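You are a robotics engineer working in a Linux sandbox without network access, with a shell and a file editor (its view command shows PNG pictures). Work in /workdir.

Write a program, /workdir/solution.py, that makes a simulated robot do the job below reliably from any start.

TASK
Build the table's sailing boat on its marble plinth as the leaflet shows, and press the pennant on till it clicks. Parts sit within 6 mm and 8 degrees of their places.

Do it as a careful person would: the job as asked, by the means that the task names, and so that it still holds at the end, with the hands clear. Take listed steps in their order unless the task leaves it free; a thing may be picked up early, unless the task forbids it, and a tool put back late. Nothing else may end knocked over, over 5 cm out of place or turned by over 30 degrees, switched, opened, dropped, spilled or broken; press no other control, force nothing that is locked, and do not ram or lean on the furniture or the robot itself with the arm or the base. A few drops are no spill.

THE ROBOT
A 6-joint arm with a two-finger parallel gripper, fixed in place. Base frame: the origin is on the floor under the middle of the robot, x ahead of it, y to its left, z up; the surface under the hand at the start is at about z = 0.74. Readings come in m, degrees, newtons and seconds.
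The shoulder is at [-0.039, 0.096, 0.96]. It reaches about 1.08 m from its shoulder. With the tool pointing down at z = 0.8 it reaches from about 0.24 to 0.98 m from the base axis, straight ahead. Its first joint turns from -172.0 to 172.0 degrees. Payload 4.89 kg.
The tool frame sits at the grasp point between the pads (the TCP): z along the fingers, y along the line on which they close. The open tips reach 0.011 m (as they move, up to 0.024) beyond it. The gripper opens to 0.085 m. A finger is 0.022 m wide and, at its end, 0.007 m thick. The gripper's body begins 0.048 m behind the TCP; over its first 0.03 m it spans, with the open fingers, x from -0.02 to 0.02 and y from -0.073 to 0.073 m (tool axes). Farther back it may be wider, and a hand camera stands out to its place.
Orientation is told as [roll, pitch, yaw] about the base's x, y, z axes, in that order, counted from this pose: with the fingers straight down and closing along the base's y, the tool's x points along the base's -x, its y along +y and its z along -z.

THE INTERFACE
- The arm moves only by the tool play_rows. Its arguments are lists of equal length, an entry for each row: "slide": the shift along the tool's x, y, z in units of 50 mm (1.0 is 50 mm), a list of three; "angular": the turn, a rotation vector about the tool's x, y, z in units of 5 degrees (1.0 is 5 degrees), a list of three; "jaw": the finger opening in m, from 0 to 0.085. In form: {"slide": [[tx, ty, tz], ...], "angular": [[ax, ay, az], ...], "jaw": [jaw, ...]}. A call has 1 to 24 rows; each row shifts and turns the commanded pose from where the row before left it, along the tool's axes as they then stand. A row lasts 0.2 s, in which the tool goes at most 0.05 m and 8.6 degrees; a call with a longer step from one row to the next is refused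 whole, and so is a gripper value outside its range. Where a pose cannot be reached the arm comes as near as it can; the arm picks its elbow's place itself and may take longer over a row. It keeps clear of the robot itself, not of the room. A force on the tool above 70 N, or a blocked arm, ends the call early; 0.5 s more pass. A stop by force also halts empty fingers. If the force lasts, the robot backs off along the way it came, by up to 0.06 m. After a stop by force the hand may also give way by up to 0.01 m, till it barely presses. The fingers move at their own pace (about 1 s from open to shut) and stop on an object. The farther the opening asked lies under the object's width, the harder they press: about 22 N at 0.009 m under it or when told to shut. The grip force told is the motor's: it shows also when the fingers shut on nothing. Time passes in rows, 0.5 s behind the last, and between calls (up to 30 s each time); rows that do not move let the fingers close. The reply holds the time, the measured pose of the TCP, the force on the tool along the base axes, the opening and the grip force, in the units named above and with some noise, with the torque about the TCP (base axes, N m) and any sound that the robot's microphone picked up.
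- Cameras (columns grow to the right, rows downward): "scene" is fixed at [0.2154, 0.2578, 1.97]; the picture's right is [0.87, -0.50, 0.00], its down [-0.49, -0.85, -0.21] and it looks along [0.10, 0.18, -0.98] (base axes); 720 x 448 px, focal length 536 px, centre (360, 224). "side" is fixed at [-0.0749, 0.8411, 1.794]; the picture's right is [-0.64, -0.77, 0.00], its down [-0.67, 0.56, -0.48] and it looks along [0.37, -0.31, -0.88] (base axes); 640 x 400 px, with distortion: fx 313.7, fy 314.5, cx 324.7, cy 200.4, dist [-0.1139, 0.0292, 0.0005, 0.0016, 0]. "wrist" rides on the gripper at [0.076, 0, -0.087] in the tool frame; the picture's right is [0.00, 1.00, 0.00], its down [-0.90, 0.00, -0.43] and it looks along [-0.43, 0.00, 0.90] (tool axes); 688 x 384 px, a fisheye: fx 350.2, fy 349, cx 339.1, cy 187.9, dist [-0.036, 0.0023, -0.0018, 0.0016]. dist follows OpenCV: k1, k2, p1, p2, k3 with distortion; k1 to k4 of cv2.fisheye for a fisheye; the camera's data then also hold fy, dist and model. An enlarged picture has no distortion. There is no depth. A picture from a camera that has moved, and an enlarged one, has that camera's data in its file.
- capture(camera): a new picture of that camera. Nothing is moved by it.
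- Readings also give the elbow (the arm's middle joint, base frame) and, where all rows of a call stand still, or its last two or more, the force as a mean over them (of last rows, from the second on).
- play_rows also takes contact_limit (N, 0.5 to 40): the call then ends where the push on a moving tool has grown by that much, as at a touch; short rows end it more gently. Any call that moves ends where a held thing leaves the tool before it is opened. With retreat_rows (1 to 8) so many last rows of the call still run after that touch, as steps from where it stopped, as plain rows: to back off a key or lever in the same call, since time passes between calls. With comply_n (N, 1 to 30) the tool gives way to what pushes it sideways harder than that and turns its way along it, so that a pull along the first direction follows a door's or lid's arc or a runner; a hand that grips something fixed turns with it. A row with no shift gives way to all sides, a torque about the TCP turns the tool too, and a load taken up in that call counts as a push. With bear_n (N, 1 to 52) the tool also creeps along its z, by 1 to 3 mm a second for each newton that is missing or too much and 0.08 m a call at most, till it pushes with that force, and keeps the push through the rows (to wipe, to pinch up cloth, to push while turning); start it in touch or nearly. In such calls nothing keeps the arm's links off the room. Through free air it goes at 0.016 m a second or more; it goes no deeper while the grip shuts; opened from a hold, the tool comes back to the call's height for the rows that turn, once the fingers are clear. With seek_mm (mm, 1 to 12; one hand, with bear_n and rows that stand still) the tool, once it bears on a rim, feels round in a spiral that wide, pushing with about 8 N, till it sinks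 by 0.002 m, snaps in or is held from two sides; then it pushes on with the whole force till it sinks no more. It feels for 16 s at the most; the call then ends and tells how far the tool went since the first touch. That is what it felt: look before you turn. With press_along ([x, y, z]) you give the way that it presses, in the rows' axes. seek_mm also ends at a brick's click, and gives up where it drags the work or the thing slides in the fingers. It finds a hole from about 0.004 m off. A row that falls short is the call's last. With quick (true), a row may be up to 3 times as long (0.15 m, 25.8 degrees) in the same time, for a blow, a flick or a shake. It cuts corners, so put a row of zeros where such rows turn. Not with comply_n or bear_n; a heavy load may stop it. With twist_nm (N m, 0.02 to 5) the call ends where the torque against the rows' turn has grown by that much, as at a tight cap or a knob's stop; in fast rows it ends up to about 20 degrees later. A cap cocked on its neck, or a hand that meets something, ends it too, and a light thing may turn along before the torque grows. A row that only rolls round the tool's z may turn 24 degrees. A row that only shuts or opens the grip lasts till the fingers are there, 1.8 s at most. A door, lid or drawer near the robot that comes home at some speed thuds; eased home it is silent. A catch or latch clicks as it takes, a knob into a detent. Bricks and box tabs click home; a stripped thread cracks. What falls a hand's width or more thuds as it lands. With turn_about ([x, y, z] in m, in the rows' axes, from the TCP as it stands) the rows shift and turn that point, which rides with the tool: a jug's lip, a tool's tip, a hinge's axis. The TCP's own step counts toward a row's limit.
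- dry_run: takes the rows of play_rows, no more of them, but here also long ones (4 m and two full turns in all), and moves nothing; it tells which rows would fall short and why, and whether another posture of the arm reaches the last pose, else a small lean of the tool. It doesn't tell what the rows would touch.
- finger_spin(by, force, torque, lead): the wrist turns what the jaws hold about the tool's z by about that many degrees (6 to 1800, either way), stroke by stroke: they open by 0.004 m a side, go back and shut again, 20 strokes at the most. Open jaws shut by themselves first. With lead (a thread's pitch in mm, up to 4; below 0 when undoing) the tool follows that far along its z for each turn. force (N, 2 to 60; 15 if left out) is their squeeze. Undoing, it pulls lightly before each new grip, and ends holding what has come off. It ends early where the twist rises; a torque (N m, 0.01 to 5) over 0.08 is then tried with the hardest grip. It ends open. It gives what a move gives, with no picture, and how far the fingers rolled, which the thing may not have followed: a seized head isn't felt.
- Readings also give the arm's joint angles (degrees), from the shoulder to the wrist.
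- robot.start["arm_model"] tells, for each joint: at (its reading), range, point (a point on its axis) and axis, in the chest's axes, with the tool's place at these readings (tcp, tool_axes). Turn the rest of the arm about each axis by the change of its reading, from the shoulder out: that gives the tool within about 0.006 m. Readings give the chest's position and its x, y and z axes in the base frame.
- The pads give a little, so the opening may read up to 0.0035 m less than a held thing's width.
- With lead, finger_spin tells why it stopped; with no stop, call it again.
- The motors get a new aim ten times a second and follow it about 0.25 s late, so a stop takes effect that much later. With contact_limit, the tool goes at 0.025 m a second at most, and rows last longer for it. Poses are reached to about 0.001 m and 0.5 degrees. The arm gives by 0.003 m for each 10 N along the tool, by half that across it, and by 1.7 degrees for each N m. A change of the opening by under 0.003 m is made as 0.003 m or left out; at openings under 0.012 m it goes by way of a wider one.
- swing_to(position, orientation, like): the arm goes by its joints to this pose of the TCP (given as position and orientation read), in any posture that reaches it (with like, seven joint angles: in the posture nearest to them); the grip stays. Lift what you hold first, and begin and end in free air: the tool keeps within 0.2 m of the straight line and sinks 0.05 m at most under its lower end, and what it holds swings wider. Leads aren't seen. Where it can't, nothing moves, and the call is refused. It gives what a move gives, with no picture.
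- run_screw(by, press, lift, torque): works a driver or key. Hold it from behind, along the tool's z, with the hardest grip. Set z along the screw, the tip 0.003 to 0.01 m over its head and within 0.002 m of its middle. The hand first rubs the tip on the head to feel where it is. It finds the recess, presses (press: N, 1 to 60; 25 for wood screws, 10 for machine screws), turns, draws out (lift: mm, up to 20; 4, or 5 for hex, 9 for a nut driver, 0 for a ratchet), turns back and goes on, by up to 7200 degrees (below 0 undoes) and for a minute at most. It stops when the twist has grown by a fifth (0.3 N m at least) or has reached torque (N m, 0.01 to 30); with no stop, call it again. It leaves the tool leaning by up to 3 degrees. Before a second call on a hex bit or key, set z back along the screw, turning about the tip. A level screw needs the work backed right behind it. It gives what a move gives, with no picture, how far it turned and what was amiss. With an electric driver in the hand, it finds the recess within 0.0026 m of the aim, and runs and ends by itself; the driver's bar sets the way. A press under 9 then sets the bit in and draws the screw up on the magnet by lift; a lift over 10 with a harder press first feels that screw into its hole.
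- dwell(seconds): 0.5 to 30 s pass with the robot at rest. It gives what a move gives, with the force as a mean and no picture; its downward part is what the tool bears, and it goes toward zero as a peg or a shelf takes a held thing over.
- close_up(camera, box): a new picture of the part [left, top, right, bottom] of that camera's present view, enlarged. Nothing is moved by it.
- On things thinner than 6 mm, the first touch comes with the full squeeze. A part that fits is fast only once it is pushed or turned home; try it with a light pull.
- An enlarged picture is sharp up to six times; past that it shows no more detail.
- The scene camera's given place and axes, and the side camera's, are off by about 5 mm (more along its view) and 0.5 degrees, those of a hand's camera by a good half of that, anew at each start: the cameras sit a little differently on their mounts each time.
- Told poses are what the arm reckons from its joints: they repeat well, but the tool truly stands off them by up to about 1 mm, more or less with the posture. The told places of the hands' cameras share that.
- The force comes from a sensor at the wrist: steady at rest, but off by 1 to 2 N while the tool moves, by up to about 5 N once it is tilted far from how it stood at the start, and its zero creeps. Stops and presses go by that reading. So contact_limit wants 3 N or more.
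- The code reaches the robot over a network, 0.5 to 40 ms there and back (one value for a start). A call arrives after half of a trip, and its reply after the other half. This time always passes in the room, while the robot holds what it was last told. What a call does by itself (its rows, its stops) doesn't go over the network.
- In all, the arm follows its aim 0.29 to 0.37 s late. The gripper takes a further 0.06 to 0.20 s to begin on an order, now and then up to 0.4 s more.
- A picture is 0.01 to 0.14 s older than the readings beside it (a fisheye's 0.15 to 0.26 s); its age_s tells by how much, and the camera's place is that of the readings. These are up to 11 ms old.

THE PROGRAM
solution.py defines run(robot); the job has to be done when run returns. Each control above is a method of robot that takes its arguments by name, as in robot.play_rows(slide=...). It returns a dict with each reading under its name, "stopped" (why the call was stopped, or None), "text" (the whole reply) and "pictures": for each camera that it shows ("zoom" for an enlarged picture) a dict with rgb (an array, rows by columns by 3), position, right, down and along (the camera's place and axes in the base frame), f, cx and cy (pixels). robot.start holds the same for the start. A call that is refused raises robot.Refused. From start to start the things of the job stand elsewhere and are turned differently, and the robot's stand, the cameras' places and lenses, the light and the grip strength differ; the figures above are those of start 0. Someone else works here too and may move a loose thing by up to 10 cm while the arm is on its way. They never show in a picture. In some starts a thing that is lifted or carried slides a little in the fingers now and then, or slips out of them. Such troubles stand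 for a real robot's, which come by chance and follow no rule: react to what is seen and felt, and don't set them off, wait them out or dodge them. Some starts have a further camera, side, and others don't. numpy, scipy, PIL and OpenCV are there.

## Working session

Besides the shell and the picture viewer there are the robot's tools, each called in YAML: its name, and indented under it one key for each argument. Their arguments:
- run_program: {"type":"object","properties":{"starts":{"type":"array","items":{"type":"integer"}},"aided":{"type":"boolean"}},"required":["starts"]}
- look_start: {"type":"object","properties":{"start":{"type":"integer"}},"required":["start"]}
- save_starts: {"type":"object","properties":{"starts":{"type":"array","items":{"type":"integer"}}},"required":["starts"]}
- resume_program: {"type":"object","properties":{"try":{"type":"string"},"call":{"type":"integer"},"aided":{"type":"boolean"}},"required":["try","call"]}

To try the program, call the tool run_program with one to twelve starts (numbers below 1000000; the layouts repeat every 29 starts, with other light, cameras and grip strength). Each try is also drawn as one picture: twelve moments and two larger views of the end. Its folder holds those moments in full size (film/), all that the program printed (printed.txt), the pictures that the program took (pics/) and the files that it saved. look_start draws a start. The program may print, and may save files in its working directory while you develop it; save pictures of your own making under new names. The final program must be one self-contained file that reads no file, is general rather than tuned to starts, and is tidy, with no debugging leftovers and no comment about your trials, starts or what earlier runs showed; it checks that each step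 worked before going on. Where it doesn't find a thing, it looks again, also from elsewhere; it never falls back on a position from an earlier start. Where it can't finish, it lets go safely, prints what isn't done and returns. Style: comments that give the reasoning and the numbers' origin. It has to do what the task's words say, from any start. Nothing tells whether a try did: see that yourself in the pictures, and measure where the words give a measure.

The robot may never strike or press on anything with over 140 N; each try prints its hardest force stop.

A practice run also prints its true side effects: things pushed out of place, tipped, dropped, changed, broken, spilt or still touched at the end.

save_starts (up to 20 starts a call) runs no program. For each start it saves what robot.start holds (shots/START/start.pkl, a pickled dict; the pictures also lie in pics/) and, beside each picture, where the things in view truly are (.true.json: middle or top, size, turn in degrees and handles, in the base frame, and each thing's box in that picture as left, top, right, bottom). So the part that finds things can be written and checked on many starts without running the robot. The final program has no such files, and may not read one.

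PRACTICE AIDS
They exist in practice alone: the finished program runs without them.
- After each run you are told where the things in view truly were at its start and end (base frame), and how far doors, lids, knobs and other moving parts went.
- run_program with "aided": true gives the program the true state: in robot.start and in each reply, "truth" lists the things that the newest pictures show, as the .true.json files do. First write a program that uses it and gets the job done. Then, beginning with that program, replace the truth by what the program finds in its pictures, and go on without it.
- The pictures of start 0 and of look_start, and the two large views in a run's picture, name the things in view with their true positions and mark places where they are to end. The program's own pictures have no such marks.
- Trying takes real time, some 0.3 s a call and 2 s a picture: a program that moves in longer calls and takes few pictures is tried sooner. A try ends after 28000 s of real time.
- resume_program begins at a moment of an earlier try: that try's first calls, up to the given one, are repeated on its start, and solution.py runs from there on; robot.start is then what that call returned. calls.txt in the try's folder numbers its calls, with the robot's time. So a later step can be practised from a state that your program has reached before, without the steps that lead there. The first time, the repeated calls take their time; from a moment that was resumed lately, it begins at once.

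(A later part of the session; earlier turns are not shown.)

run_program:
  starts: [127,128,129,130,131,132,133,134,135,145,146,147]
  aided: true

```text
start 127: the program ran to its end; ended at 774 s after 471 calls; force stops 0; side effects: none; picture: runs/049_start127/film.png
truly, at the start (base frame, m): boat hull middle [0.272, 0.76, 0.771], turned 4.0 degrees; blue cabin middle [0.772, 0.579, 0.75], turned -73.0 degrees; red lifebuoy middle [0.073, 0.641, 0.745], turned 155.0 degrees; steering wheel middle [0.062, 0.817, 0.748], turned 64.0 degrees; boat rudder middle [0.435, 0.69, 0.761], turned -7.0 degrees; blue mizzen sail middle [-0.038, 0.563, 0.816], turned 18.0 degrees; orange jib sail middle [0.589, 0.635, 0.83], turned -5.0 degrees; white main sail middle [-0.079, 0.623, 0.846], turned 18.0 degrees; red pennant middle [0.617, 0.562, 0.781], turned -5.0 degrees; marble plinth middle [0.25, 0.655, 0.763], turned 0.0 degrees; sail block middle [-0.077, 0.587, 0.755], turned 18.0 degrees
truly, at the end (base frame, m): boat hull middle [0.26, 0.655, 0.801], turned 0.0 degrees; blue cabin middle [0.253, 0.655, 0.826], turned 0.0 degrees; red lifebuoy middle [0.331, 0.655, 0.822], turned 0.0 degrees; steering wheel middle [0.19, 0.655, 0.825], turned 0.0 degrees; boat rudder middle [0.096, 0.655, 0.81], turned 0.0 degrees; blue mizzen sail middle [0.129, 0.655, 0.861], turned 0.0 degrees; orange jib sail middle [0.341, 0.654, 0.876], turned 0.0 degrees; white main sail middle [0.225, 0.654, 0.892], turned 0.0 degrees; red pennant middle [0.251, 0.654, 0.991], turned 0.0 degrees; sail block middle [-0.077, 0.587, 0.755], turned 18.0 degrees
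The boat is built, and its pennant has clicked.

start 128: the program ran to its end; ended at 807 s after 505 calls; force stops 0; side effects: none; picture: runs/049_start128/film.png
truly, at the start (base frame, m): boat hull middle [0.666, 0.569, 0.771], turned 142.0 degrees; blue cabin middle [0.875, -0.001, 0.75], turned 39.0 degrees; red lifebuoy middle [0.322, 0.781, 0.745], turned 133.0 degrees; steering wheel middle [0.39, 0.717, 0.748], turned -1.0 degrees; boat rudder middle [0.621, 0.217, 0.761], turned 130.0 degrees; blue mizzen sail middle [0.328, 0.508, 0.816], turned -54.0 degrees; orange jib sail middle [0.832, 0.323, 0.83], turned -15.0 degrees; white main sail middle [0.373, 0.566, 0.846], turned -54.0 degrees; red pennant middle [0.846, 0.246, 0.781], turned -15.0 degrees; marble plinth middle [0.569, 0.428, 0.763], turned -45.0 degrees; fittings block middle [0.814, 0.292, 0.76], turned -15.0 degrees; sail block middle [0.339, 0.553, 0.755], turned -54.0 degrees
truly, at the end (base frame, m): boat hull middle [0.576, 0.42, 0.801], turned -45.0 degrees; blue cabin middle [0.571, 0.426, 0.826], turned -45.0 degrees; red lifebuoy middle [0.626, 0.371, 0.822], turned 45.0 degrees; steering wheel middle [0.526, 0.47, 0.825], turned -45.0 degrees; boat rudder middle [0.46, 0.537, 0.81], turned -45.0 degrees; blue mizzen sail middle [0.483, 0.513, 0.861], turned -45.0 degrees; orange jib sail middle [0.632, 0.362, 0.876], turned -45.0 degrees; white main sail middle [0.552, 0.445, 0.892], turned -45.0 degrees; red pennant middle [0.571, 0.427, 0.991], turned -45.0 degrees
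The boat is built, and its pennant has clicked.

start 129: the program ran to its end; ended at 1107 s after 719 calls; force stops 0; side effects: none; picture: runs/049_start129/film.png
truly, at the start (base frame, m): boat hull middle [0.591, 0.211, 0.771], turned 87.0 degrees; blue cabin middle [0.542, -0.244, 0.75], turned 168.0 degrees; red lifebuoy middle [0.802, 0.338, 0.745], turned 53.0 degrees; steering wheel middle [0.797, 0.566, 0.748], turned 14.0 degrees; boat rudder middle [0.871, 0.08, 0.746], turned -16.0 degrees; blue mizzen sail middle [0.603, 0.467, 0.816], turned -81.0 degrees; orange jib sail middle [0.694, -0.114, 0.83], turned -84.0 degrees; white main sail middle [0.669, 0.499, 0.846], turned -81.0 degrees; red pennant middle [0.628, -0.155, 0.781], turned -84.0 degrees; marble plinth middle [0.705, 0.2, 0.763], turned -90.0 degrees; fittings block middle [0.659, -0.109, 0.76], turned -84.0 degrees
truly, at the end (base frame, m): boat hull middle [0.705, 0.19, 0.801], turned -90.0 degrees; blue cabin middle [0.705, 0.197, 0.826], turned -90.0 degrees; red lifebuoy middle [0.705, 0.118, 0.822], turned 90.0 degrees; steering wheel middle [0.704, 0.26, 0.825], turned -90.0 degrees; boat rudder middle [0.705, 0.354, 0.81], turned -90.0 degrees; blue mizzen sail middle [0.705, 0.321, 0.861], turned -90.0 degrees; orange jib sail middle [0.704, 0.109, 0.876], turned -90.0 degrees; white main sail middle [0.705, 0.224, 0.892], turned -90.0 degrees; red pennant middle [0.705, 0.198, 0.991], turned -90.0 degrees
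Trying again, as the hull has slipped out of the fingers.
Trying again, as no hold suited the hull as it lay.
Trying again, as the hull was not as it had been seen.
Trying again, as the rudder has slipped out of the fingers.
The boat is built, and its pennant has clicked.

start 130: the program ran to its end; ended at 772 s after 476 calls; force stops 0; side effects: none; picture: runs/049_start130/film.png
truly, at the start (base frame, m): boat hull middle [0.34, 0.442, 0.771], turned -51.0 degrees; blue cabin middle [0.717, 0.485, 0.75], turned 20.0 degrees; red lifebuoy middle [0.184, 0.734, 0.745], turned -19.0 degrees; steering wheel middle [0.11, 0.706, 0.748], turned -73.0 degrees; boat rudder middle [0.603, 0.529, 0.746], turned 54.0 degrees; blue mizzen sail middle [0.299, 0.8, 0.816], turned -33.0 degrees; orange jib sail middle [0.688, 0.377, 0.83], turned -44.0 degrees; white main sail middle [0.319, 0.869, 0.846], turned -33.0 degrees; red pennant middle [0.664, 0.303, 0.781], turned -44.0 degrees; marble plinth middle [0.428, 0.569, 0.763], turned -45.0 degrees; fittings block middle [0.658, 0.358, 0.76], turned -44.0 degrees
truly, at the end (base frame, m): boat hull middle [0.435, 0.562, 0.801], turned -45.0 degrees; blue cabin middle [0.43, 0.567, 0.826], turned -45.0 degrees; red lifebuoy middle [0.483, 0.513, 0.822], turned -135.0 degrees; steering wheel middle [0.385, 0.612, 0.825], turned -45.0 degrees; boat rudder middle [0.319, 0.678, 0.81], turned -45.0 degrees; blue mizzen sail middle [0.342, 0.655, 0.861], turned -45.0 degrees; orange jib sail middle [0.491, 0.505, 0.876], turned -45.0 degrees; white main sail middle [0.411, 0.587, 0.892], turned -45.0 degrees; red pennant middle [0.429, 0.569, 0.991], turned -45.0 degrees
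The boat is built, and its pennant has clicked.

start 131: the program ran to its end; ended at 772 s after 503 calls; force stops 0; side effects: none; picture: runs/049_start131/film.png
truly, at the start (base frame, m): boat hull middle [0.336, 0.804, 0.771], turned -42.0 degrees; blue cabin middle [0.682, 0.417, 0.75], turned 71.0 degrees; red lifebuoy middle [0.12, 0.641, 0.745], turned -80.0 degrees; steering wheel middle [0.072, 0.604, 0.748], turned 129.0 degrees; boat rudder middle [0.548, 0.219, 0.746], turned 179.0 degrees; blue mizzen sail middle [0.095, 0.797, 0.816], turned -35.0 degrees; orange jib sail middle [0.574, 0.51, 0.83], turned -39.0 degrees; white main sail middle [0.119, 0.866, 0.846], turned -35.0 degrees; red pennant middle [0.557, 0.434, 0.781], turned -39.0 degrees; fittings block middle [0.546, 0.488, 0.76], turned -39.0 degrees
truly, at the end (base frame, m): boat hull middle [0.293, 0.633, 0.801], turned -45.0 degrees; blue cabin middle [0.288, 0.638, 0.826], turned -47.0 degrees; red lifebuoy middle [0.343, 0.584, 0.822], turned -136.0 degrees; steering wheel middle [0.244, 0.683, 0.825], turned -45.0 degrees; boat rudder middle [0.178, 0.75, 0.81], turned -45.0 degrees; blue mizzen sail middle [0.201, 0.726, 0.861], turned -45.0 degrees; orange jib sail middle [0.35, 0.576, 0.876], turned -45.0 degrees; white main sail middle [0.269, 0.658, 0.892], turned -45.0 degrees; red pennant middle [0.288, 0.64, 0.991], turned -45.0 degrees
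The boat is built, and its pennant has clicked.

start 132: the program ran to its end; ended at 705 s after 457 calls; force stops 0; side effects: none; picture: runs/049_start132/film.png
truly, at the start (base frame, m): boat hull middle [0.678, -0.548, 0.771], turned -141.0 degrees; blue cabin middle [0.442, -0.639, 0.75], turned -92.0 degrees; red lifebuoy middle [0.589, -0.133, 0.745], turned 62.0 degrees; steering wheel middle [0.617, -0.204, 0.748], turned 34.0 degrees; boat rudder middle [0.508, -0.536, 0.746], turned 81.0 degrees; blue mizzen sail middle [0.86, -0.204, 0.816], turned -118.0 degrees; orange jib sail middle [0.369, -0.506, 0.83], turned -127.0 degrees; white main sail middle [0.931, -0.219, 0.846], turned -118.0 degrees; red pennant middle [0.293, -0.491, 0.781], turned -127.0 degrees; fittings block middle [0.347, -0.478, 0.76], turned -127.0 degrees
truly, at the end (base frame, m): boat hull middle [0.633, -0.364, 0.801], turned -135.0 degrees; blue cabin middle [0.638, -0.359, 0.826], turned -135.0 degrees; red lifebuoy middle [0.583, -0.413, 0.822], turned 135.0 degrees; steering wheel middle [0.683, -0.314, 0.825], turned -135.0 degrees; boat rudder middle [0.749, -0.248, 0.81], turned -135.0 degrees; blue mizzen sail middle [0.726, -0.271, 0.861], turned -135.0 degrees; orange jib sail middle [0.576, -0.421, 0.876], turned -135.0 degrees; white main sail middle [0.658, -0.339, 0.892], turned -135.0 degrees; red pennant middle [0.639, -0.358, 0.991], turned -135.0 degrees; fittings block middle [0.347, -0.478, 0.76], turned -127.0 degrees
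The boat is built, and its pennant has clicked.

start 133: the program ran to its end; ended at 896 s after 560 calls; force stops 0; side effects: none; picture: runs/049_start133/film.png
truly, at the start (base frame, m): boat hull middle [0.715, 0.504, 0.771], turned 147.0 degrees; blue cabin middle [0.733, 0.128, 0.75], turned 90.0 degrees; red lifebuoy middle [0.14, 0.95, 0.745], turned -60.0 degrees; steering wheel middle [0.215, 0.864, 0.748], turned 82.0 degrees; boat rudder middle [0.82, 0.238, 0.746], turned -40.0 degrees; blue mizzen sail middle [0.261, 0.628, 0.816], turned -14.0 degrees; orange jib sail middle [0.657, 0.297, 0.83], turned -71.0 degrees; white main sail middle [0.259, 0.701, 0.846], turned -14.0 degrees; red pennant middle [0.602, 0.241, 0.781], turned -71.0 degrees; fittings block middle [0.621, 0.293, 0.76], turned -71.0 degrees
truly, at the end (base frame, m): boat hull middle [0.47, 0.527, 0.801], turned -45.0 degrees; blue cabin middle [0.465, 0.532, 0.826], turned -44.0 degrees; red lifebuoy middle [0.52, 0.476, 0.822], turned -45.0 degrees; steering wheel middle [0.42, 0.576, 0.825], turned -45.0 degrees; boat rudder middle [0.353, 0.642, 0.81], turned -45.0 degrees; blue mizzen sail middle [0.377, 0.619, 0.861], turned -45.0 degrees; orange jib sail middle [0.528, 0.47, 0.876], turned -45.0 degrees; white main sail middle [0.446, 0.551, 0.892], turned -45.0 degrees; red pennant middle [0.465, 0.533, 0.991], turned -45.0 degrees
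Trying again, as the grip failed at the cabin.
The boat is built, and its pennant has clicked.

start 134: the program ran to its end; ended at 763 s after 477 calls; force stops 0; side effects: none; picture: runs/049_start134/film.png
truly, at the start (base frame, m): boat hull middle [0.454, 0.776, 0.771], turned 145.0 degrees; blue cabin middle [0.839, 0.268, 0.75], turned -60.0 degrees; red lifebuoy middle [0.314, 0.548, 0.745], turned -128.0 degrees; steering wheel middle [0.124, 0.687, 0.748], turned -67.0 degrees; boat rudder middle [0.33, 0.456, 0.746], turned -46.0 degrees; blue mizzen sail middle [0.233, 0.726, 0.816], turned -46.0 degrees; orange jib sail middle [0.722, 0.458, 0.83], turned -35.0 degrees; white main sail middle [0.27, 0.789, 0.846], turned -46.0 degrees; red pennant middle [0.71, 0.382, 0.781], turned -35.0 degrees; fittings block middle [0.695, 0.435, 0.76], turned -35.0 degrees
truly, at the end (base frame, m): boat hull middle [0.47, 0.527, 0.801], turned -45.0 degrees; blue cabin middle [0.465, 0.532, 0.826], turned -45.0 degrees; red lifebuoy middle [0.519, 0.477, 0.822], turned -45.0 degrees; steering wheel middle [0.42, 0.576, 0.825], turned -45.0 degrees; boat rudder middle [0.354, 0.643, 0.81], turned -45.0 degrees; blue mizzen sail middle [0.377, 0.619, 0.861], turned -45.0 degrees; orange jib sail middle [0.527, 0.47, 0.876], turned -45.0 degrees; white main sail middle [0.445, 0.551, 0.892], turned -45.0 degrees; red pennant middle [0.463, 0.532, 0.991], turned -45.0 degrees
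The boat is built, and its pennant has clicked.

start 135: the program ran to its end; ended at 756 s after 470 calls; force stops 0; side effects: none; picture: runs/049_start135/film.png
truly, at the start (base frame, m): boat hull middle [0.487, 0.682, 0.771], turned -49.0 degrees; blue cabin middle [0.773, 0.444, 0.75], turned -77.0 degrees; red lifebuoy middle [0.278, 0.901, 0.745], turned 9.0 degrees; steering wheel middle [0.277, 0.487, 0.748], turned -126.0 degrees; boat rudder middle [0.399, 0.298, 0.746], turned -87.0 degrees; blue mizzen sail middle [0.15, 0.621, 0.816], turned -74.0 degrees; orange jib sail middle [0.622, 0.252, 0.83], turned -26.0 degrees; white main sail middle [0.212, 0.66, 0.846], turned -74.0 degrees; red pennant middle [0.622, 0.175, 0.781], turned -26.0 degrees; marble plinth middle [0.428, 0.499, 0.763], turned -45.0 degrees; sail block middle [0.176, 0.659, 0.755], turned -74.0 degrees
truly, at the end (base frame, m): boat hull middle [0.434, 0.491, 0.801], turned -45.0 degrees; blue cabin middle [0.43, 0.497, 0.826], turned -45.0 degrees; red lifebuoy middle [0.483, 0.442, 0.822], turned 135.0 degrees; steering wheel middle [0.384, 0.541, 0.825], turned -45.0 degrees; boat rudder middle [0.318, 0.607, 0.81], turned -45.0 degrees; blue mizzen sail middle [0.341, 0.584, 0.861], turned -45.0 degrees; orange jib sail middle [0.491, 0.434, 0.876], turned -45.0 degrees; white main sail middle [0.41, 0.516, 0.892], turned -45.0 degrees; red pennant middle [0.429, 0.498, 0.991], turned -45.0 degrees
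The boat is built, and its pennant has clicked.

start 145: the program ran to its end; ended at 1173 s after 750 calls; force stops 0; side effects: none; picture: runs/049_start145/film.png
truly, at the start (base frame, m): boat hull middle [0.327, 0.724, 0.771], turned 126.0 degrees; blue cabin middle [0.787, 0.045, 0.75], turned -19.0 degrees; red lifebuoy middle [0.023, 0.821, 0.745], turned -62.0 degrees; steering wheel middle [0.055, 0.67, 0.748], turned 14.0 degrees; boat rudder middle [0.67, 0.378, 0.746], turned -53.0 degrees; blue mizzen sail middle [0.242, 0.52, 0.816], turned -34.0 degrees; orange jib sail middle [0.656, 0.205, 0.83], turned -33.0 degrees; white main sail middle [0.265, 0.589, 0.846], turned -34.0 degrees; red pennant middle [0.647, 0.128, 0.781], turned -33.0 degrees; fittings block middle [0.63, 0.181, 0.76], turned -33.0 degrees; marble plinth middle [0.428, 0.428, 0.763], turned -45.0 degrees
truly, at the end (base frame, m): boat hull middle [0.435, 0.42, 0.801], turned -45.0 degrees; blue cabin middle [0.43, 0.425, 0.826], turned -45.0 degrees; red lifebuoy middle [0.485, 0.371, 0.822], turned -45.0 degrees; steering wheel middle [0.385, 0.47, 0.825], turned -45.0 degrees; boat rudder middle [0.319, 0.536, 0.81], turned -45.0 degrees; blue mizzen sail middle [0.342, 0.513, 0.861], turned -45.0 degrees; orange jib sail middle [0.492, 0.363, 0.876], turned -45.0 degrees; white main sail middle [0.411, 0.446, 0.892], turned -45.0 degrees; red pennant middle [0.43, 0.428, 0.991], turned -45.0 degrees
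Trying again, as the cabin has slipped out of the fingers.
Trying again, as the wheel has slipped out of the fingers.
Trying again, as the rudder has slipped out of the fingers.
Trying again, as the rudder has slipped out of the fingers.
The boat is built, and its pennant has clicked.

start 146: the program ran to its end; ended at 1668 s after 879 calls; force stops 0; side effects: none; picture: runs/049_start146/film.png
truly, at the start (base frame, m): boat hull middle [0.595, 0.483, 0.771], turned -43.0 degrees; blue cabin middle [0.818, 0.195, 0.75], turned -177.0 degrees; red lifebuoy middle [0.307, 0.844, 0.745], turned 47.0 degrees; steering wheel middle [0.354, 0.399, 0.748], turned 8.0 degrees; boat rudder middle [0.636, 0.54, 0.746], turned -39.0 degrees; blue mizzen sail middle [0.359, 0.635, 0.816], turned -32.0 degrees; orange jib sail middle [0.666, 0.212, 0.83], turned -53.0 degrees; white main sail middle [0.379, 0.706, 0.846], turned -32.0 degrees; red pennant middle [0.63, 0.143, 0.781], turned -53.0 degrees; fittings block middle [0.633, 0.198, 0.76], turned -53.0 degrees; marble plinth middle [0.499, 0.428, 0.763], turned -45.0 degrees
truly, at the end (base frame, m): boat hull middle [0.505, 0.421, 0.801], turned -45.0 degrees; blue cabin middle [0.506, 0.439, 0.826], turned -5.0 degrees; red lifebuoy middle [0.555, 0.37, 0.822], turned -135.0 degrees; steering wheel middle [0.455, 0.471, 0.825], turned -45.0 degrees; boat rudder middle [0.389, 0.537, 0.81], turned -45.0 degrees; blue mizzen sail middle [0.412, 0.514, 0.861], turned -45.0 degrees; orange jib sail middle [0.561, 0.362, 0.876], turned -45.0 degrees; white main sail middle [0.379, 0.706, 0.846], turned -32.0 degrees; red pennant middle [0.63, 0.143, 0.781], turned -53.0 degrees
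Trying again, as the wheel has slipped out of the fingers.
Trying again, as the rudder has slipped out of the fingers.
Trying again, as no hold suited the cabin as it lay.
Trying again, as no hold suited the cabin as it lay.
Trying again, as no hold suited the cabin as it lay.
Trying again, as no hold suited the cabin as it lay.
Trying again, as no hold suited the cabin as it lay.
Trying again, as no hold suited the cabin as it lay.
Trying again, as no hold suited the cabin as it lay.
Trying again, as no hold suited the cabin as it lay.
Trying again, as no hold suited the cabin as it lay.
Trying again, as no hold suited the cabin as it lay.
Trying again, as no hold suited the cabin as it lay.
Trying again, as no hold suited the cabin as it lay.
Trying again, as no hold suited the cabin as it lay.
Trying again, as no hold suited the cabin as it lay.
Trying again, as no hold suited the cabin as it lay.
Trying again, as no hold suited the cabin as it lay.
Not done, as the cabin would not go in its place. Not in place: cabin, main sail, pennant.

start 147: the program ran to its end; ended at 781 s after 488 calls; force stops 0; side effects: none; picture: runs/049_start147/film.png
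truly, at the start (base frame, m): boat hull middle [0.504, 0.626, 0.771], turned 142.0 degrees; blue cabin middle [0.855, 0.225, 0.75], turned -46.0 degrees; red lifebuoy middle [0.095, 0.646, 0.745], turned 3.0 degrees; steering wheel middle [0.0, 0.766, 0.748], turned -171.0 degrees; boat rudder middle [0.392, 0.204, 0.746], turned 153.0 degrees; blue mizzen sail middle [0.204, 0.7, 0.816], turned -48.0 degrees; orange jib sail middle [0.653, 0.332, 0.83], turned -41.0 degrees; white main sail middle [0.242, 0.762, 0.846], turned -48.0 degrees; red pennant middle [0.633, 0.257, 0.781], turned -41.0 degrees; marble plinth middle [0.428, 0.499, 0.763], turned -45.0 degrees; sail block middle [0.21, 0.746, 0.755], turned -48.0 degrees
truly, at the end (base frame, m): boat hull middle [0.435, 0.491, 0.801], turned -45.0 degrees; blue cabin middle [0.43, 0.497, 0.826], turned -45.0 degrees; red lifebuoy middle [0.484, 0.441, 0.822], turned -46.0 degrees; steering wheel middle [0.384, 0.541, 0.825], turned -45.0 degrees; boat rudder middle [0.319, 0.607, 0.81], turned -45.0 degrees; blue mizzen sail middle [0.342, 0.584, 0.862], turned -45.0 degrees; orange jib sail middle [0.492, 0.434, 0.876], turned -45.0 degrees; white main sail middle [0.41, 0.516, 0.892], turned -45.0 degrees; red pennant middle [0.429, 0.498, 0.991], turned -45.0 degrees
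The boat is built, and its pennant has clicked.
```

```bash
cd /workdir; grep -an "AUDIT\|DONE\| build \|Trying\|TOUCH\|stopped" runs/049_start146/log.txt | cut -c1-220 | head -90
```

```text
121:[ 42    99] build hull
140:[ 63   132]    . 21 4 [504.7 421.2 813.8] F [-0.1, 0.2, -1.9] w 0.0572 stopped in row 21: the force on the tool changed by as much as was asked; the commanded pose now lies on the row's line, as far along as the tool
147:[ 72   147] DONE hull [-0.58 -0.24 -0.5 ] [-0.23 -0.04  0.06] cpu 38 pics 18
148:[ 72   147] build cabin
178:[107   197] DONE cabin [ 0.18 -0.22 -0.01] [0.27 0.19 0.01] cpu 40 pics 22
179:[107   197] build lifebuoy
219:[144   257] DONE lifebuoy [ 0.67 -1.48  0.89] [ 0.47 -0.    0.41] cpu 47 pics 26
220:[144   257] build wheel
238:[168   302]   . 15  [306.3 425.1 799.9] F [0.8, 0.8, -0.3] w 0.0 stopped in row 1: the held thing left the tool; the commanded pose is now the measured one
239:Trying again, as the wheel has slipped out of the fingers.
270:[200   353]    . 5 4 [222.5 446.  763.9] F [-0.9, 0.8, -0.1] w 0.0619 stopped in row 5: the force on the tool changed by as much as was asked; the commanded pose now lies on the row's line, as far along as the tool g
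295:[236   404]    . 24 4 [437.2 482.4 870.9] F [0.9, 0.1, 0.0] w 0.0315 stopped in row 6: the force on the tool changed by as much as was asked; the commanded pose now lies on the row's line, as far along as the tool go
296:[237   409]    . 24 7 [436.8 482.2 850.3] F [1.7, 0.3, 1.0] w 0.0315 stopped in row 24: the force on the tool changed by as much as was asked; the commanded pose now lies on the row's line, as far along as the tool g
303:[243   419] DONE wheel [ 0.37 -0.41  0.94] [ 0.4  -1.95 -0.2 ] cpu 72 pics 39
304:[243   419] build rudder
348:[310   533]   . 6  [298.9 401.2 846.8] F [1.4, -0.5, 0.2] w 0.0036 heard: thud stopped in row 6: the held thing left the tool; the commanded pose is now the measured one
349:Trying again, as the rudder has slipped out of the fingers.
380:[344   587]    . 5 4 [275.  366.4 765. ] F [-0.2, 0.3, 0.7] w 0.042 stopped in row 5: the force on the tool changed by as much as was asked; the commanded pose now lies on the row's line, as far along as the tool got
452:[398   684]    . 7 4 [270.7 386.3 792.5] F [1.6, 0.2, 1.2] w 0.042 stopped in row 6: the force on the tool changed by as much as was asked; the commanded pose now lies on the row's line, as far along as the tool got
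478:[435   742]    . 4 4 [392.8 531.3 844.6] F [0.4, 0.0, 0.5] w 0.012 stopped in row 4: the force on the tool changed by as much as was asked; the commanded pose now lies on the row's line, as far along as the tool got
485:[441   752] DONE rudder [-1.67 -0.75  0.19] [-0.02 -2.07  0.27] cpu 103 pics 68
486:[441   752] build mizzen
510:[470   788]    . 24 4 [436.2 486.3 956.5] F [0.4, -0.1, 2.0] w 0.0104 stopped in row 3: the force on the tool changed by as much as was asked; the commanded pose now lies on the row's line, as far along as the tool g
511:[471   790]    . 24 7 [435.4 485.9 956.5] F [0.1, 0.6, 0.6] w 0.0104 stopped in row 5: the force on the tool changed by as much as was asked; the commanded pose now lies on the row's line, as far along as the tool go
518:[478   797]    . 24 4 [438.4 485.  956.6] F [-0.2, 0.0, 1.5] w 0.0104 stopped in row 4: the force on the tool changed by as much as was asked; the commanded pose now lies on the row's line, as far along as the tool g
519:[479   798]    . 24 7 [437.8 484.9 956.6] F [-0.2, -0.2, 1.1] w 0.0104 stopped in row 5: the force on the tool changed by as much as was asked; the commanded pose now lies on the row's line, as far along as the tool 
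525:[486   805]    . 24 4 [437.6 487.2 956.6] F [-0.7, 0.2, 0.0] w 0.0104 stopped in row 4: the force on the tool changed by as much as was asked; the commanded pose now lies on the row's line, as far along as the tool g
526:[487   806]    . 24 7 [437.  487.3 956.5] F [-0.8, -0.2, 1.3] w 0.0104 stopped in row 5: the force on the tool changed by as much as was asked; the commanded pose now lies on the row's line, as far along as the tool 
532:[494   813]    . 24 4 [435.7 487.9 956.5] F [0.4, 0.4, 1.9] w 0.0104 stopped in row 4: the force on the tool changed by as much as was asked; the commanded pose now lies on the row's line, as far along as the tool go
533:[495   815]    . 24 7 [435.6 487.6 956.5] F [0.3, 0.1, 1.1] w 0.0104 stopped in row 6: the force on the tool changed by as much as was asked; the commanded pose now lies on the row's line, as far along as the tool go
536:[500   819]    AUDIT moved lifebuoy [-1.  0.  2.] since 499 during mizzen
537:[500   819]    AUDIT moved rudder [ 0.  0. -2.] since 499 during mizzen
542:[502   821]    AUDIT moved lifebuoy [ 1. -1. -2.] since 501 during mizzen
543:[502   821]    AUDIT moved rudder [0. 0. 2.] since 501 during mizzen
544:[502   821]    . 24 4 [436.4 484.5 956.6] F [0.0, -0.1, 2.6] w 0.0104 stopped in row 3: the force on the tool changed by as much as was asked; the commanded pose now lies on the row's line, as far along as the tool g
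545:[503   823]    . 24 7 [436.1 484.5 956.6] F [1.0, -0.5, 2.4] w 0.0104 stopped in row 6: the force on the tool changed by as much as was asked; the commanded pose now lies on the row's line, as far along as the tool g
565:[522   856] DONE mizzen [-0.65 -0.76  0.22] [ 0.45 -2.26  0.2 ] cpu 107 pics 75
575:[528   865] build jib
595:[559   909]    . 3 4 [586.8 341.7 847.5] F [-0.9, 1.1, 1.6] w 0.008 stopped in row 3: the force on the tool changed by as much as was asked; the commanded pose now lies on the row's line, as far along as the tool got
602:[565   918] DONE jib [-0.58 -0.31  0.35] [-0.18 -1.92  0.07] cpu 110 pics 81
609:[568   922] build cabin
616:[573   940]    AUDIT moved hull [-2. -1.  1.] since 572 during cabin
617:[573   940]    AUDIT moved lifebuoy [-3. -2.  0.] since 572 during cabin
618:[573   940]    AUDIT moved wheel [-2. -2.  1.] since 572 during cabin
619:[573   940]    AUDIT moved mizzen [-4. -3.  1.] since 572 during cabin
620:[573   940]    AUDIT moved jib [-7. -6.  0.] since 572 during cabin
622:[575   943]    AUDIT moved hull [ 2.  1. -1.] since 574 during cabin
623:[575   943]    AUDIT moved lifebuoy [2. 2. 0.] since 574 during cabin
624:[575   943]    AUDIT moved wheel [ 3.  3. -1.] since 574 during cabin
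625:[575   943]    AUDIT moved rudder [ 1.  2. -1.] since 574 during cabin
626:[575   943]    AUDIT moved mizzen [ 6.  6. -1.] since 574 during cabin
627:[575   943]    AUDIT moved jib [6. 5. 0.] since 574 during cabin
651:Trying again, as no hold suited the cabin as it lay.
658:[590   981]    AUDIT moved mizzen [-2. -1.  0.] since 589 during cabin
659:[590   981]    AUDIT moved jib [-2. -1.  0.] since 589 during cabin
698:Trying again, as no hold suited the cabin as it lay.
705:[611  1031]    . 14 5 [515.4 449.1 853.8] F [-0.4, -0.5, 0.8] w 0.0 stopped in row 10: the force on the tool changed by as much as was asked; the commanded pose now lies on the row's line, as far along as the tool go
729:Trying again, as no hold suited the cabin as it lay.
788:Trying again, as no hold suited the cabin as it lay.
833:Trying again, as no hold suited the cabin as it lay.
875:Trying again, as no hold suited the cabin as it lay.
882:[688  1214]    AUDIT moved lifebuoy [-2. -2.  0.] since 687 during cabin
883:[688  1214]    AUDIT moved wheel [-2. -3.  1.] since 687 during cabin
884:[688  1214]    AUDIT moved rudder [-1. -2.  1.] since 687 during cabin
885:[688  1214]    AUDIT moved mizzen [-4. -4.  1.] since 687 during cabin
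886:[688  1214]    AUDIT moved jib [-5. -5.  0.] since 687 during cabin
888:[689  1215]    AUDIT moved lifebuoy [2. 2. 0.] since 688 during cabin
889:[689  1215]    AUDIT moved wheel [ 2.  2. -1.] since 688 during cabin
890:[689  1215]    AUDIT moved rudder [ 1.  2. -1.] since 688 during cabin
891:[689  1215]    AUDIT moved mizzen [3. 3. 0.] since 688 during cabin
892:[689  1215]    AUDIT moved jib [4. 4. 0.] since 688 during cabin
916:Trying again, as no hold suited the cabin as it lay.
923:[706  1256]    . 14 5 [460.9 423.4 854.3] F [-0.3, -1.3, 1.0] w 0.0 stopped in row 9: the force on the tool changed by as much as was asked; the commanded pose now lies on the row's line, as far along as the tool got
947:Trying again, as no hold suited the cabin as it lay.
1009:Trying again, as no hold suited the cabin as it lay.
1054:Trying again, as no hold suited the cabin as it lay.
1061:[776  1428]    . 14 5 [534.5 492.2 844. ] F [0.7, 1.1, 0.7] w 0.0 stopped in row 5: the force on the tool changed by as much as was asked; the commanded pose now lies on the row's line, as far along as the tool got
1069:Trying again, as no hold suited the cabin as it lay.
1100:Trying again, as no hold suited the cabin as it lay.
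1107:[810  1516]    . 14 5 [562.5 440.9 845.7] F [2.0, -0.3, 0.2] w 0.0 stopped in row 7: the force on the tool changed by as much as was asked; the commanded pose now lies on the row's line, as far along as the tool got
1131:Trying again, as no hold suited the cabin as it lay.
1162:Trying again, as no hold suited the cabin as it lay.
1169:[847  1599]    . 14 5 [545.2 459.3 858.6] F [1.4, -0.4, 0.8] w 0.0 stopped in row 8: the force on the tool changed by as much as was asked; the commanded pose now lies on the row's line, as far along as the tool got
1193:Trying again, as no hold suited the cabin as it lay.
1200:[866  1643]    . 14 5 [561.5 457.9 845.3] F [0.5, 0.6, 0.4] w 0.0 stopped in row 5: the force on the tool changed by as much as was asked; the commanded pose now lies on the row's line, as far along as the tool got
1201:[867  1644]    AUDIT moved jib [2. 1. 0.] since 866 during cabin
1225:Trying again, as no hold suited the cabin as it lay.
```

View /workdir/runs/049_start146/film.png

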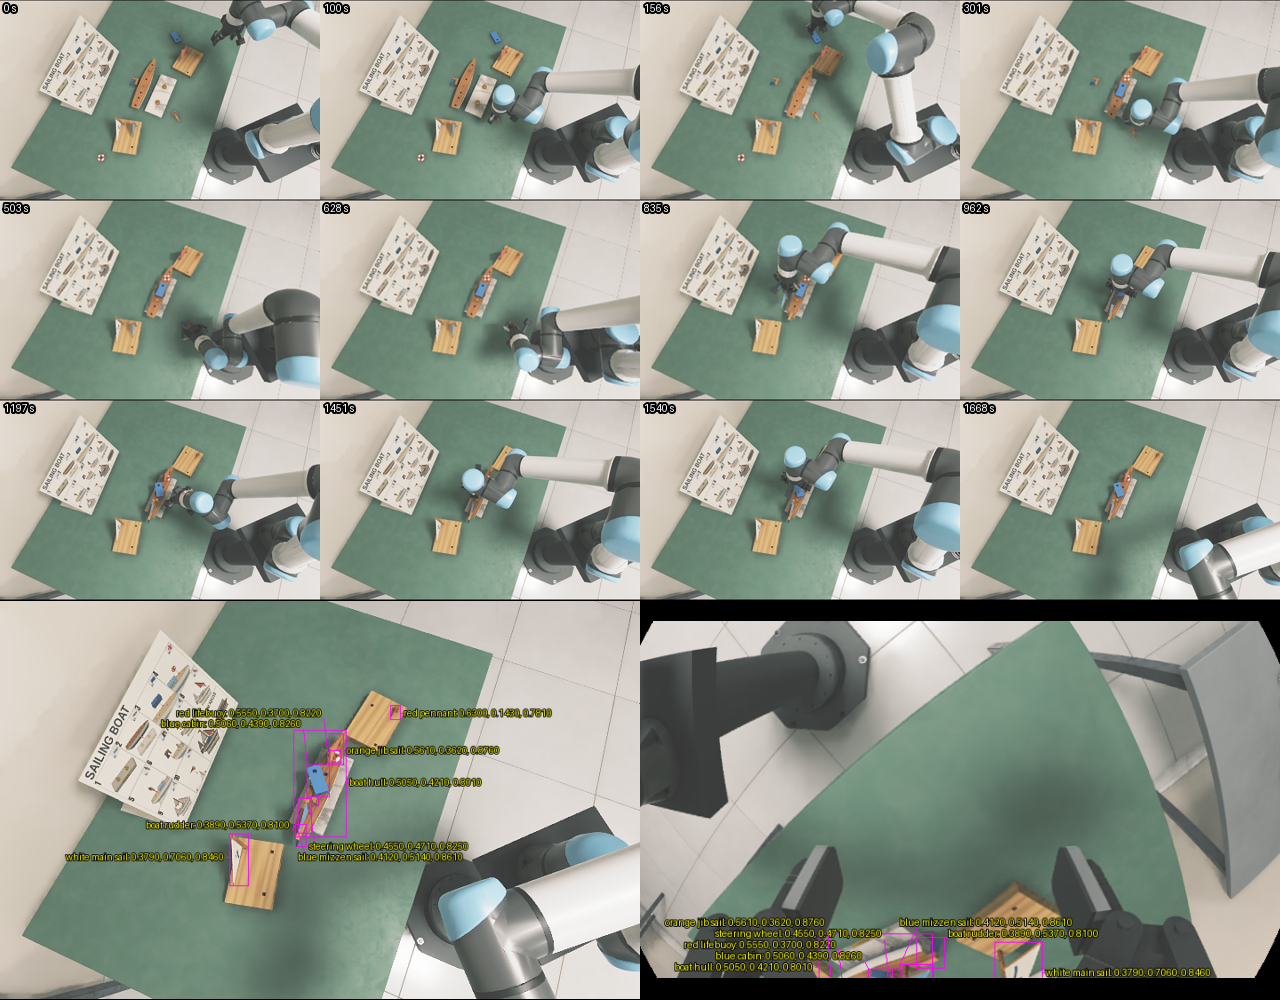

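```bash
cd /workdir; sed -n '486,660p' runs/049_start146/log.txt | cut -c1-190
```

```text
[441   752] build mizzen
[441   752]  refresh
[442   752]  presence asse 0.50/0.5, asse 0.73/1.0, asse 0.71/0.7
[442   752]  pick mizzen
[442   752]   route
[442   752]   route -> hull w 0.011 tcp [  5.99  -1.6  114.11] z [-0.17  0.04 -0.98] 1.3s
[446   760]   fit#155 mizzen q=0.97 d=0.00 moved [-0.19  0.89  0.66] [ 0.03 -0.04 -0.1 ] err [-0.69  1.72  0.59]
[446   760]   grasp 0.011
[448   764]    . 8 5 [387.9 616.3 896.6] F [-0.1, -0.2, 0.1] w 0.0228 
[449   765]    . 6 5 [386.4 617.2 884.2] F [-0.2, 0.1, 0.1] w 0.0228 
[455   771]    feel [-0.25 -0.11 -0.28] [386.8 618.  885.1] 0.0228
[458   774]   feel [-0.27  0.11 -0.9 ] [386.8 618.  893. ] 0.0104
[460   778]   feel [ 0.36  0.27 -1.13] [386.8 617.9 926.7] 0.0104
[460   778]  take_aim 0.35
[463   781]   fit#156 mizzen q=0.95 d=0.03 moved [ 0.5  -0.14  0.02] [-0.32 -0.37  0.06] err [-0.66  0.94  1.1 ]
[463   781]   fit#157 hull q=0.83 d=0.03 moved [-1.1  -0.03  0.26] [0.   0.   0.06] err [-0.95  0.43  0.41]
[463   781]  take_aim -> True
[463   781]  lower
[464   783]   enter 0.022 -0.002
[466   785]    aim off [2.28 0.29] [ 35.6  18.1  97.8 117.1  79.9  95.6]
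[467   786]    aim off [3.34 0.15] [ 35.6  18.1  97.8 117.   79.7  95.5]
[468   786]    aim off [4.   0.42] [ 35.6  17.9  98.1 117.5  79.7  95.6]
[469   787]    . 1  [435.9 485.9 956.3] F [-0.4, 0.7, 8.6] w 0.0104 
[469   787]    aim off [4.73 0.48] [ 35.4  17.9  98.3 117.5  79.5  95.4]
[470   788]    . 24 4 [436.2 486.3 956.5] F [0.4, -0.1, 2.0] w 0.0104 stopped in row 3: the force on the tool changed by as much as was asked; the commanded pose now lies on the row's line, 
[471   790]    . 24 7 [435.4 485.9 956.5] F [0.1, 0.6, 0.6] w 0.0104 stopped in row 5: the force on the tool changed by as much as was asked; the commanded pose now lies on the row's line, a
[474   793]    aim off [2.2  0.33] [ 35.2  18.2  97.7 116.7  79.4  95.2]
[475   794]    aim off [3.13 0.33] [ 35.2  18.2  97.6 116.6  79.3  95.1]
[476   794]    . 1  [438.1 485.  956.4] F [-2.0, 1.1, 9.3] w 0.0104 
[476   794]    aim off [3.94 0.43] [ 35.1  18.1  97.9 116.9  79.2  95. ]
[477   795]    . 1  [437.7 484.8 956.3] F [-1.5, 1.2, 11.3] w 0.0104 
[477   795]    aim off [4.74 0.48] [ 35.1  18.   98.1 117.2  79.2  95. ]
[478   797]    . 24 4 [438.4 485.  956.6] F [-0.2, 0.0, 1.5] w 0.0104 stopped in row 4: the force on the tool changed by as much as was asked; the commanded pose now lies on the row's line, 
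[479   798]    . 24 7 [437.8 484.9 956.6] F [-0.2, -0.2, 1.1] w 0.0104 stopped in row 5: the force on the tool changed by as much as was asked; the commanded pose now lies on the row's line,
[482   801]    aim off [2.33 0.1 ] [ 35.5  18.3  97.5 116.7  79.7  95.4]
[483   802]    aim off [2.83 0.15] [ 35.5  18.3  97.6 117.   79.7  95.4]
[484   803]    aim off [3.44 0.19] [ 35.5  18.3  97.6 117.   79.6  95.4]
[485   804]    . 1  [437.6 487.6 956.3] F [-0.4, -0.6, 8.7] w 0.0104 
[485   804]    aim off [4.16 0.27] [ 35.5  18.3  97.6 116.9  79.5  95.4]
[486   805]    . 24 4 [437.6 487.2 956.6] F [-0.7, 0.2, 0.0] w 0.0104 stopped in row 4: the force on the tool changed by as much as was asked; the commanded pose now lies on the row's line, 
[487   806]    . 24 7 [437.  487.3 956.5] F [-0.8, -0.2, 1.3] w 0.0104 stopped in row 5: the force on the tool changed by as much as was asked; the commanded pose now lies on the row's line,
[491   810]    . 1  [435.  486.8 956. ] F [0.6, 1.1, 7.2] w 0.0104 
[491   810]    aim off [2.22 0.54] [ 35.5  17.9  98.3 117.6  79.4  95.4]
[492   811]    aim off [2.71 0.61] [ 35.4  17.8  98.4 117.6  79.3  95.3]
[493   812]    . 1  [435.4 487.3 956. ] F [-0.5, 0.4, 8.1] w 0.0104 
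[493   812]    aim off [3.18 0.68] [ 35.6  18.2  97.8 116.9  79.5  95.4]
[494   813]    . 24 4 [435.7 487.9 956.5] F [0.4, 0.4, 1.9] w 0.0104 stopped in row 4: the force on the tool changed by as much as was asked; the commanded pose now lies on the row's line, a
[495   815]    . 24 7 [435.6 487.6 956.5] F [0.3, 0.1, 1.1] w 0.0104 stopped in row 6: the force on the tool changed by as much as was asked; the commanded pose now lies on the row's line, a
[498   817]    aim off [2.14 0.57] [ 35.2  17.9  98.2 117.   79.2  95.6]
[499   818]    aim off [2.98 0.43] [ 35.2  18.   98.  116.9  79.2  95.2]
[500   819]    AUDIT moved lifebuoy [-1.  0.  2.] since 499 during mizzen
[500   819]    AUDIT moved rudder [ 0.  0. -2.] since 499 during mizzen
[500   819]    . 1  [436.  484.9 956.2] F [-0.7, 0.6, 8.6] w 0.0104 
[500   819]    aim off [3.69 0.47] [ 35.2  17.9  98.2 117.1  79.3  95. ]
[501   820]    . 1  [436.1 484.4 956.1] F [-0.8, 1.1, 9.2] w 0.0104 
[501   820]    aim off [4.22 0.56] [ 35.1  17.8  98.3 117.2  79.2  94.9]
[502   821]    AUDIT moved lifebuoy [ 1. -1. -2.] since 501 during mizzen
[502   821]    AUDIT moved rudder [0. 0. 2.] since 501 during mizzen
[502   821]    . 24 4 [436.4 484.5 956.6] F [0.0, -0.1, 2.6] w 0.0104 stopped in row 3: the force on the tool changed by as much as was asked; the commanded pose now lies on the row's line, 
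[503   823]    . 24 7 [436.1 484.5 956.6] F [1.0, -0.5, 2.4] w 0.0104 stopped in row 6: the force on the tool changed by as much as was asked; the commanded pose now lies on the row's line, 
[504   824]   enter -> False
[505   825]  lower -> False
[505   825]  study
[509   831]   fit#158 mizzen q=0.91 d=0.11 moved [ 2.04 -0.04 -5.39] [-0.19 -0.99 -0.59] err [-1.12  0.41 -0.87]
[509   831]  study -> True
[509   831]  take_aim 0.6
[512   836]   fit#159 mizzen q=0.93 d=0.22 moved [-0.66  0.5   0.52] [-0.01  0.27  0.08] err [-0.19  1.52 -0.18]
[512   836]   fit#160 hull q=0.81 d=0.02 moved [ 0.03  0.17 -0.39] [0.   0.   0.04] err [-1.81  0.53  0.02]
[512   836]  take_aim -> True
[512   836]  lower
[513   838]   enter 0.022 -0.002
[515   845]    . 24 4 [436.6 485.4 938. ] F [-0.3, 1.4, 0.2] w 0.0104 
[516   846]    . 4 4 [436.7 485.8 934.5] F [-0.6, 0.4, 1.7] w 0.0104 
[516   846]   enter -> True
[516   846]  lower -> True
[516   846]  release
[518   850]   measure mizzen
[522   856]    fit#161 mizzen q=0.97 d=0.00 moved [-0.65 -0.76  0.25] [ 0.46 -0.26  0.2 ] err [-1.93  0.61  0.58]
[522   856]   measure -> True
[522   856] DONE mizzen [-0.65 -0.76  0.22] [ 0.45 -2.26  0.2 ] cpu 107 pics 75
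[522   856] measure cabin
[525   860]  fit#162 cabin q=0.83 d=0.23 moved [0.14 0.26 0.16] [-0.07  0.01  0.11] err [-0.47  0.25  0.26]
[525   860]  fit#163 cabin q=0.77 d=0.30 moved [ 0. -0.  0.] [-0. -0. -0.] err [-0.47  0.25  0.26]
[525   860]  fit#164 cabin q=0.69 d=0.43 moved [0.01 0.   0.01] [-0.02 -0.01  0.01] err [-0.47  0.26  0.25]
[525   860]  fit#165 cabin q=0.76 d=0.37 moved [ 0.   -0.01 -0.01] [-0.02  0.01 -0.01] err [-0.47  0.26  0.25]
[525   860] measure -> True
[525   860] measure lifebuoy
[528   865]  fit#166 lifebuoy q=0.87 d=0.04 moved [-0.12  0.57  0.28] [-0.33  0.12 -0.06] err [-2.32  1.23  0.49]
[528   865] measure -> True
[528   865] build jib
[528   865]  refresh
[529   865]  presence asse 0.48/0.8, asse 0.77/1.0, asse -0.00/0.0
[529   865]  pick jib
[529   865]   route
[529   865]   route -> hull w 0.008 tcp [ 1.56  0.   30.84] z [-0.17  0.   -0.98] 0.3s
[533   874]   fit#167 jib q=0.86 d=0.00 moved [ 0.03 -0.   -0.03] [-0.22 -0.28 -0.04] err [-0.77  2.1  -0.62]
[533   874]   grasp 0.008
[536   878]    . 8 5 [685.  186.9 813. ] F [-0.3, -0.4, -0.3] w 0.0203 
[537   880]    . 7 5 [683.4 187.4 801.2] F [0.4, 0.6, 0.7] w 0.0203 
[543   886]    feel [ 0.14 -0.09 -0.62] [684.6 187.7 801.7] 0.0203
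[546   889]   feel [-0.35 -0.48  0.13] [684.9 188.4 809. ] 0.008
[548   893]   feel [-0.06  0.11 -0.3 ] [684.6 188.4 843. ] 0.008
[548   893]  take_aim 0.35
[551   896]   fit#168 jib q=0.70 d=0.00 moved [-0.02  0.28  0.1 ] [0.29 0.14 0.42] err [-1.09  0.61  0.27]
[551   896]   fit#169 hull q=0.90 d=0.05 moved [0.69 0.97 0.09] [-0.    0.   -0.01] err [-0.64  0.73  0.11]
[551   896]  take_aim -> True
[551   896]  lower
[552   898]   enter 0.022 -0.002
[558   908]    . 24 4 [586.8 341.8 847.6] F [-0.1, 0.4, 0.7] w 0.008 
[559   909]    . 3 4 [586.8 341.7 847.5] F [-0.9, 1.1, 1.6] w 0.008 stopped in row 3: the force on the tool changed by as much as was asked; the commanded pose now lies on the row's line, as
[559   909]   enter -> True
[559   909]  lower -> True
[559   909]  release
[561   912]   measure jib
[565   918]    fit#170 jib q=0.93 d=0.10 moved [-0.56 -0.31  0.37] [-0.18  0.08  0.07] err [-1.34  0.07 -0.06]
[565   918]   measure -> True
[565   918] DONE jib [-0.58 -0.31  0.35] [-0.18 -1.92  0.07] cpu 110 pics 81
[565   918] measure cabin
[568   922]  fit#171 cabin q=0.83 d=0.03 moved [-1.09 -0.8  -0.47] [ 0.14 -0.14  0.02] err [-0.68  0.65 -0.18]
[568   922]  fit#172 cabin q=0.78 d=0.23 moved [-0.01  0.03 -0.02] [ 0.02 -0.03 -0.03] err [-0.71  0.64 -0.15]
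[568   922]  fit#173 cabin q=0.70 d=0.30 moved [-0.   -0.07 -0.06] [-0.05  0.06 -0.05] err [-0.71  0.63 -0.14]
[568   922]  fit#174 cabin q=0.76 d=0.31 moved [0.02 0.05 0.06] [-0.05 -0.06  0.05] err [-0.71  0.63 -0.14]
[568   922] measure -> True
[568   922] build cabin
[568   922]  refresh
[569   922]  presence asse 0.38/0.5, asse 0.77/1.0, asse 0.75/0.3, cabi -0.07/0.1
[569   922]  pick cabin
[569   922]   route
[569   922]   shove cabin
[572   936]    . 17 4 [534.4 455.8 843.6] F [1.5, 0.0, 0.5] w 0.0 
[573   940]    AUDIT moved hull [-2. -1.  1.] since 572 during cabin
[573   940]    AUDIT moved lifebuoy [-3. -2.  0.] since 572 during cabin
[573   940]    AUDIT moved wheel [-2. -2.  1.] since 572 during cabin
[573   940]    AUDIT moved mizzen [-4. -3.  1.] since 572 during cabin
[573   940]    AUDIT moved jib [-7. -6.  0.] since 572 during cabin
[573   940]    . 14 5 [482.2 475.4 843.7] F [1.6, 1.1, 0.7] w 0.0 
[575   943]    AUDIT moved hull [ 2.  1. -1.] since 574 during cabin
[575   943]    AUDIT moved lifebuoy [2. 2. 0.] since 574 during cabin
[575   943]    AUDIT moved wheel [ 3.  3. -1.] since 574 during cabin
[575   943]    AUDIT moved rudder [ 1.  2. -1.] since 574 during cabin
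[575   943]    AUDIT moved mizzen [ 6.  6. -1.] since 574 during cabin
[575   943]    AUDIT moved jib [6. 5. 0.] since 574 during cabin
[575   943]   relocate cabin
[575   943]    measure cabin 0.008
[582   956]     fit#175 cabin q=0.04 d=0.95 moved [-0.84  0.5  -0.37] [0.4  0.94 1.35] err [-45.4    7.86  -0.15]
[582   956]     fit#176 cabin q=0.05 d=0.96 moved [ 0.35 -0.79  0.28] [ 0.35 -0.73 -1.65] err [-45.38   7.57  -0.16]
[582   956]     fit#177 cabin q=0.05 d=0.98 moved [ 0.22 -2.43 -0.23] [-0.12  0.74 -1.51] err [-44.35   9.38  -0.07]
[582   956]     fit#178 cabin q=0.05 d=0.97 moved [0.39 2.38 0.23] [-0.14 -0.71  1.86] err [-44.41   9.22  -0.08]
[582   956]    measure -> False
[582   956]    identify cabin
[585   961]     fit#179 cabin q=0.82 d=0.10 moved [1.13 3.42 0.12] [-0.02  0.08 10.88] err [-0.76  1.32  0.39]
[585   961]     presence cabi 0.62/1.0
[585   961]     fit#180 cabin q=0.12 d=0.87 moved [ 2.12 -0.1   1.81] [-0.01 -5.5  -0.29] err [-0.8   3.35  8.18]
[585   961]     presence cabi 0.50/1.0
[585   961]     fit#181 cabin q=0.14 d=0.84 moved [-0.41  0.19  2.71] [ 0.04 -5.42  0.39] err [-0.76  3.39  8.18]
[585   961]     presence cabi 0.50/1.0
[585   961]     fit#182 cabin q=0.13 d=0.87 moved [ 0.21  0.1  -1.65] [-0.05  5.44  0.32] err [-0.78  3.38  8.18]
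[585   961]     presence cabi 0.50/1.0
[585   961]     fit#183 cabin q=0.13 d=0.86 moved [-2.33 -0.12 -2.61] [ 0.05  5.48 -0.29] err [-0.79  3.36  8.18]
[585   961]     presence cabi 0.50/1.0
[585   961]     fit#184 cabin q=0.74 d=0.32 moved [-0.01 -0.01 -0.02] [-0.02 -0.03  0.01] err [-0.77  1.34  0.42]
[585   961]     fit#185 cabin q=0.63 d=0.40 moved [ 0.03  0.04 -0.13] [0.03 0.08 0.03] err [-0.79  1.36  0.48]
[585   961]     fit#186 cabin q=0.69 d=0.40 moved [ 0.06 -0.02  0.12] [ 0.03 -0.07 -0.02] err [-0.79  1.35  0.48]
[585   961]    presence cabi 0.62/1.0
[585   961]    identify -> True
Trying again, as no hold suited the cabin as it lay.
[585   961]  refresh
[586   961]  presence asse 0.58/0.2, asse 0.77/1.0, asse 0.00/0.0, cabi 0.00/0.0
[586   961]  pick cabin
[586   961]   route
[586   961]   shove cabin
[589   977]    . 17 4 [570.7 457.5 845.8] F [-0.7, -0.9, 0.8] w 0.0 
[590   981]    AUDIT moved mizzen [-2. -1.  0.] since 589 during cabin
[590   981]    AUDIT moved jib [-2. -1.  0.] since 589 during cabin
[590   981]    . 14 5 [542.8 409.3 845.3] F [-0.4, -0.4, 0.4] w 0.0 
```

```bash
cd /workdir/runs/049_start146; python - <<'E'
import cv2,numpy as np
ims=[cv2.imread(f'f{n}_cabin.jpg') for n in (171,172,173,174)]
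cv2.imwrite('/tmp/m.png',np.vstack([np.hstack(ims[:2]),np.hstack(ims[2:])]))
E
cat /workdir/dev/corp.py
```

```text
from lib import *
from PIL import Image as _Image
def records(run):
    f=open(f'/workdir/runs/{run}/corpus.pk','rb')
    while True:
        try: yield pickle.load(f)
        except Exception: return
_idx={}
def files(run):
    if run not in _idx:
        fs=sorted((f for f in glob.glob(f'/workdir/runs/{run}/pics/*.json') if 'true' not in f),key=lambda f:int(os.path.basename(f).split('_')[0]))
        _idx[run]=[(f,json.load(open(f))) for f in fs]
    return _idx[run]
def pics_of(run,r):
    out=[]
    for p in r['pics']:
        def cost(fd):
            f,d=fd; n=int(os.path.basename(f).split('_')[0])
            return ('zoom' not in f)*5+np.linalg.norm(np.array(d['position'])-p['camera'][:3,3])/.01+np.linalg.norm(np.array(d['right'])-p['camera'][:3,0])/.03+abs(n-p['call'])/400
        f,d=min(files(run),key=cost); d=dict(d); d['rgb']=np.array(_Image.open(f[:-4]+'png').convert('RGB'))
        q=Picture(d); q.camera=p['camera']; q.play=p['play']; q.cloth=p['cloth']; q.file=f
        if p['hidden'] is not None: q.hidden=np.unpackbits(p['hidden'])[:q.hidden.size].reshape(q.hidden.shape)>0
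        q.hand=[(hand_shape(round(p['jaw']*1000)) if k==0 else SHAPES[n],pl) for k,(n,pl) in enumerate(p['hand'])]
        out.append(q)
    return out
def others_of(r): return [(SHAPES[n],p) for n,p in r['others']]
```

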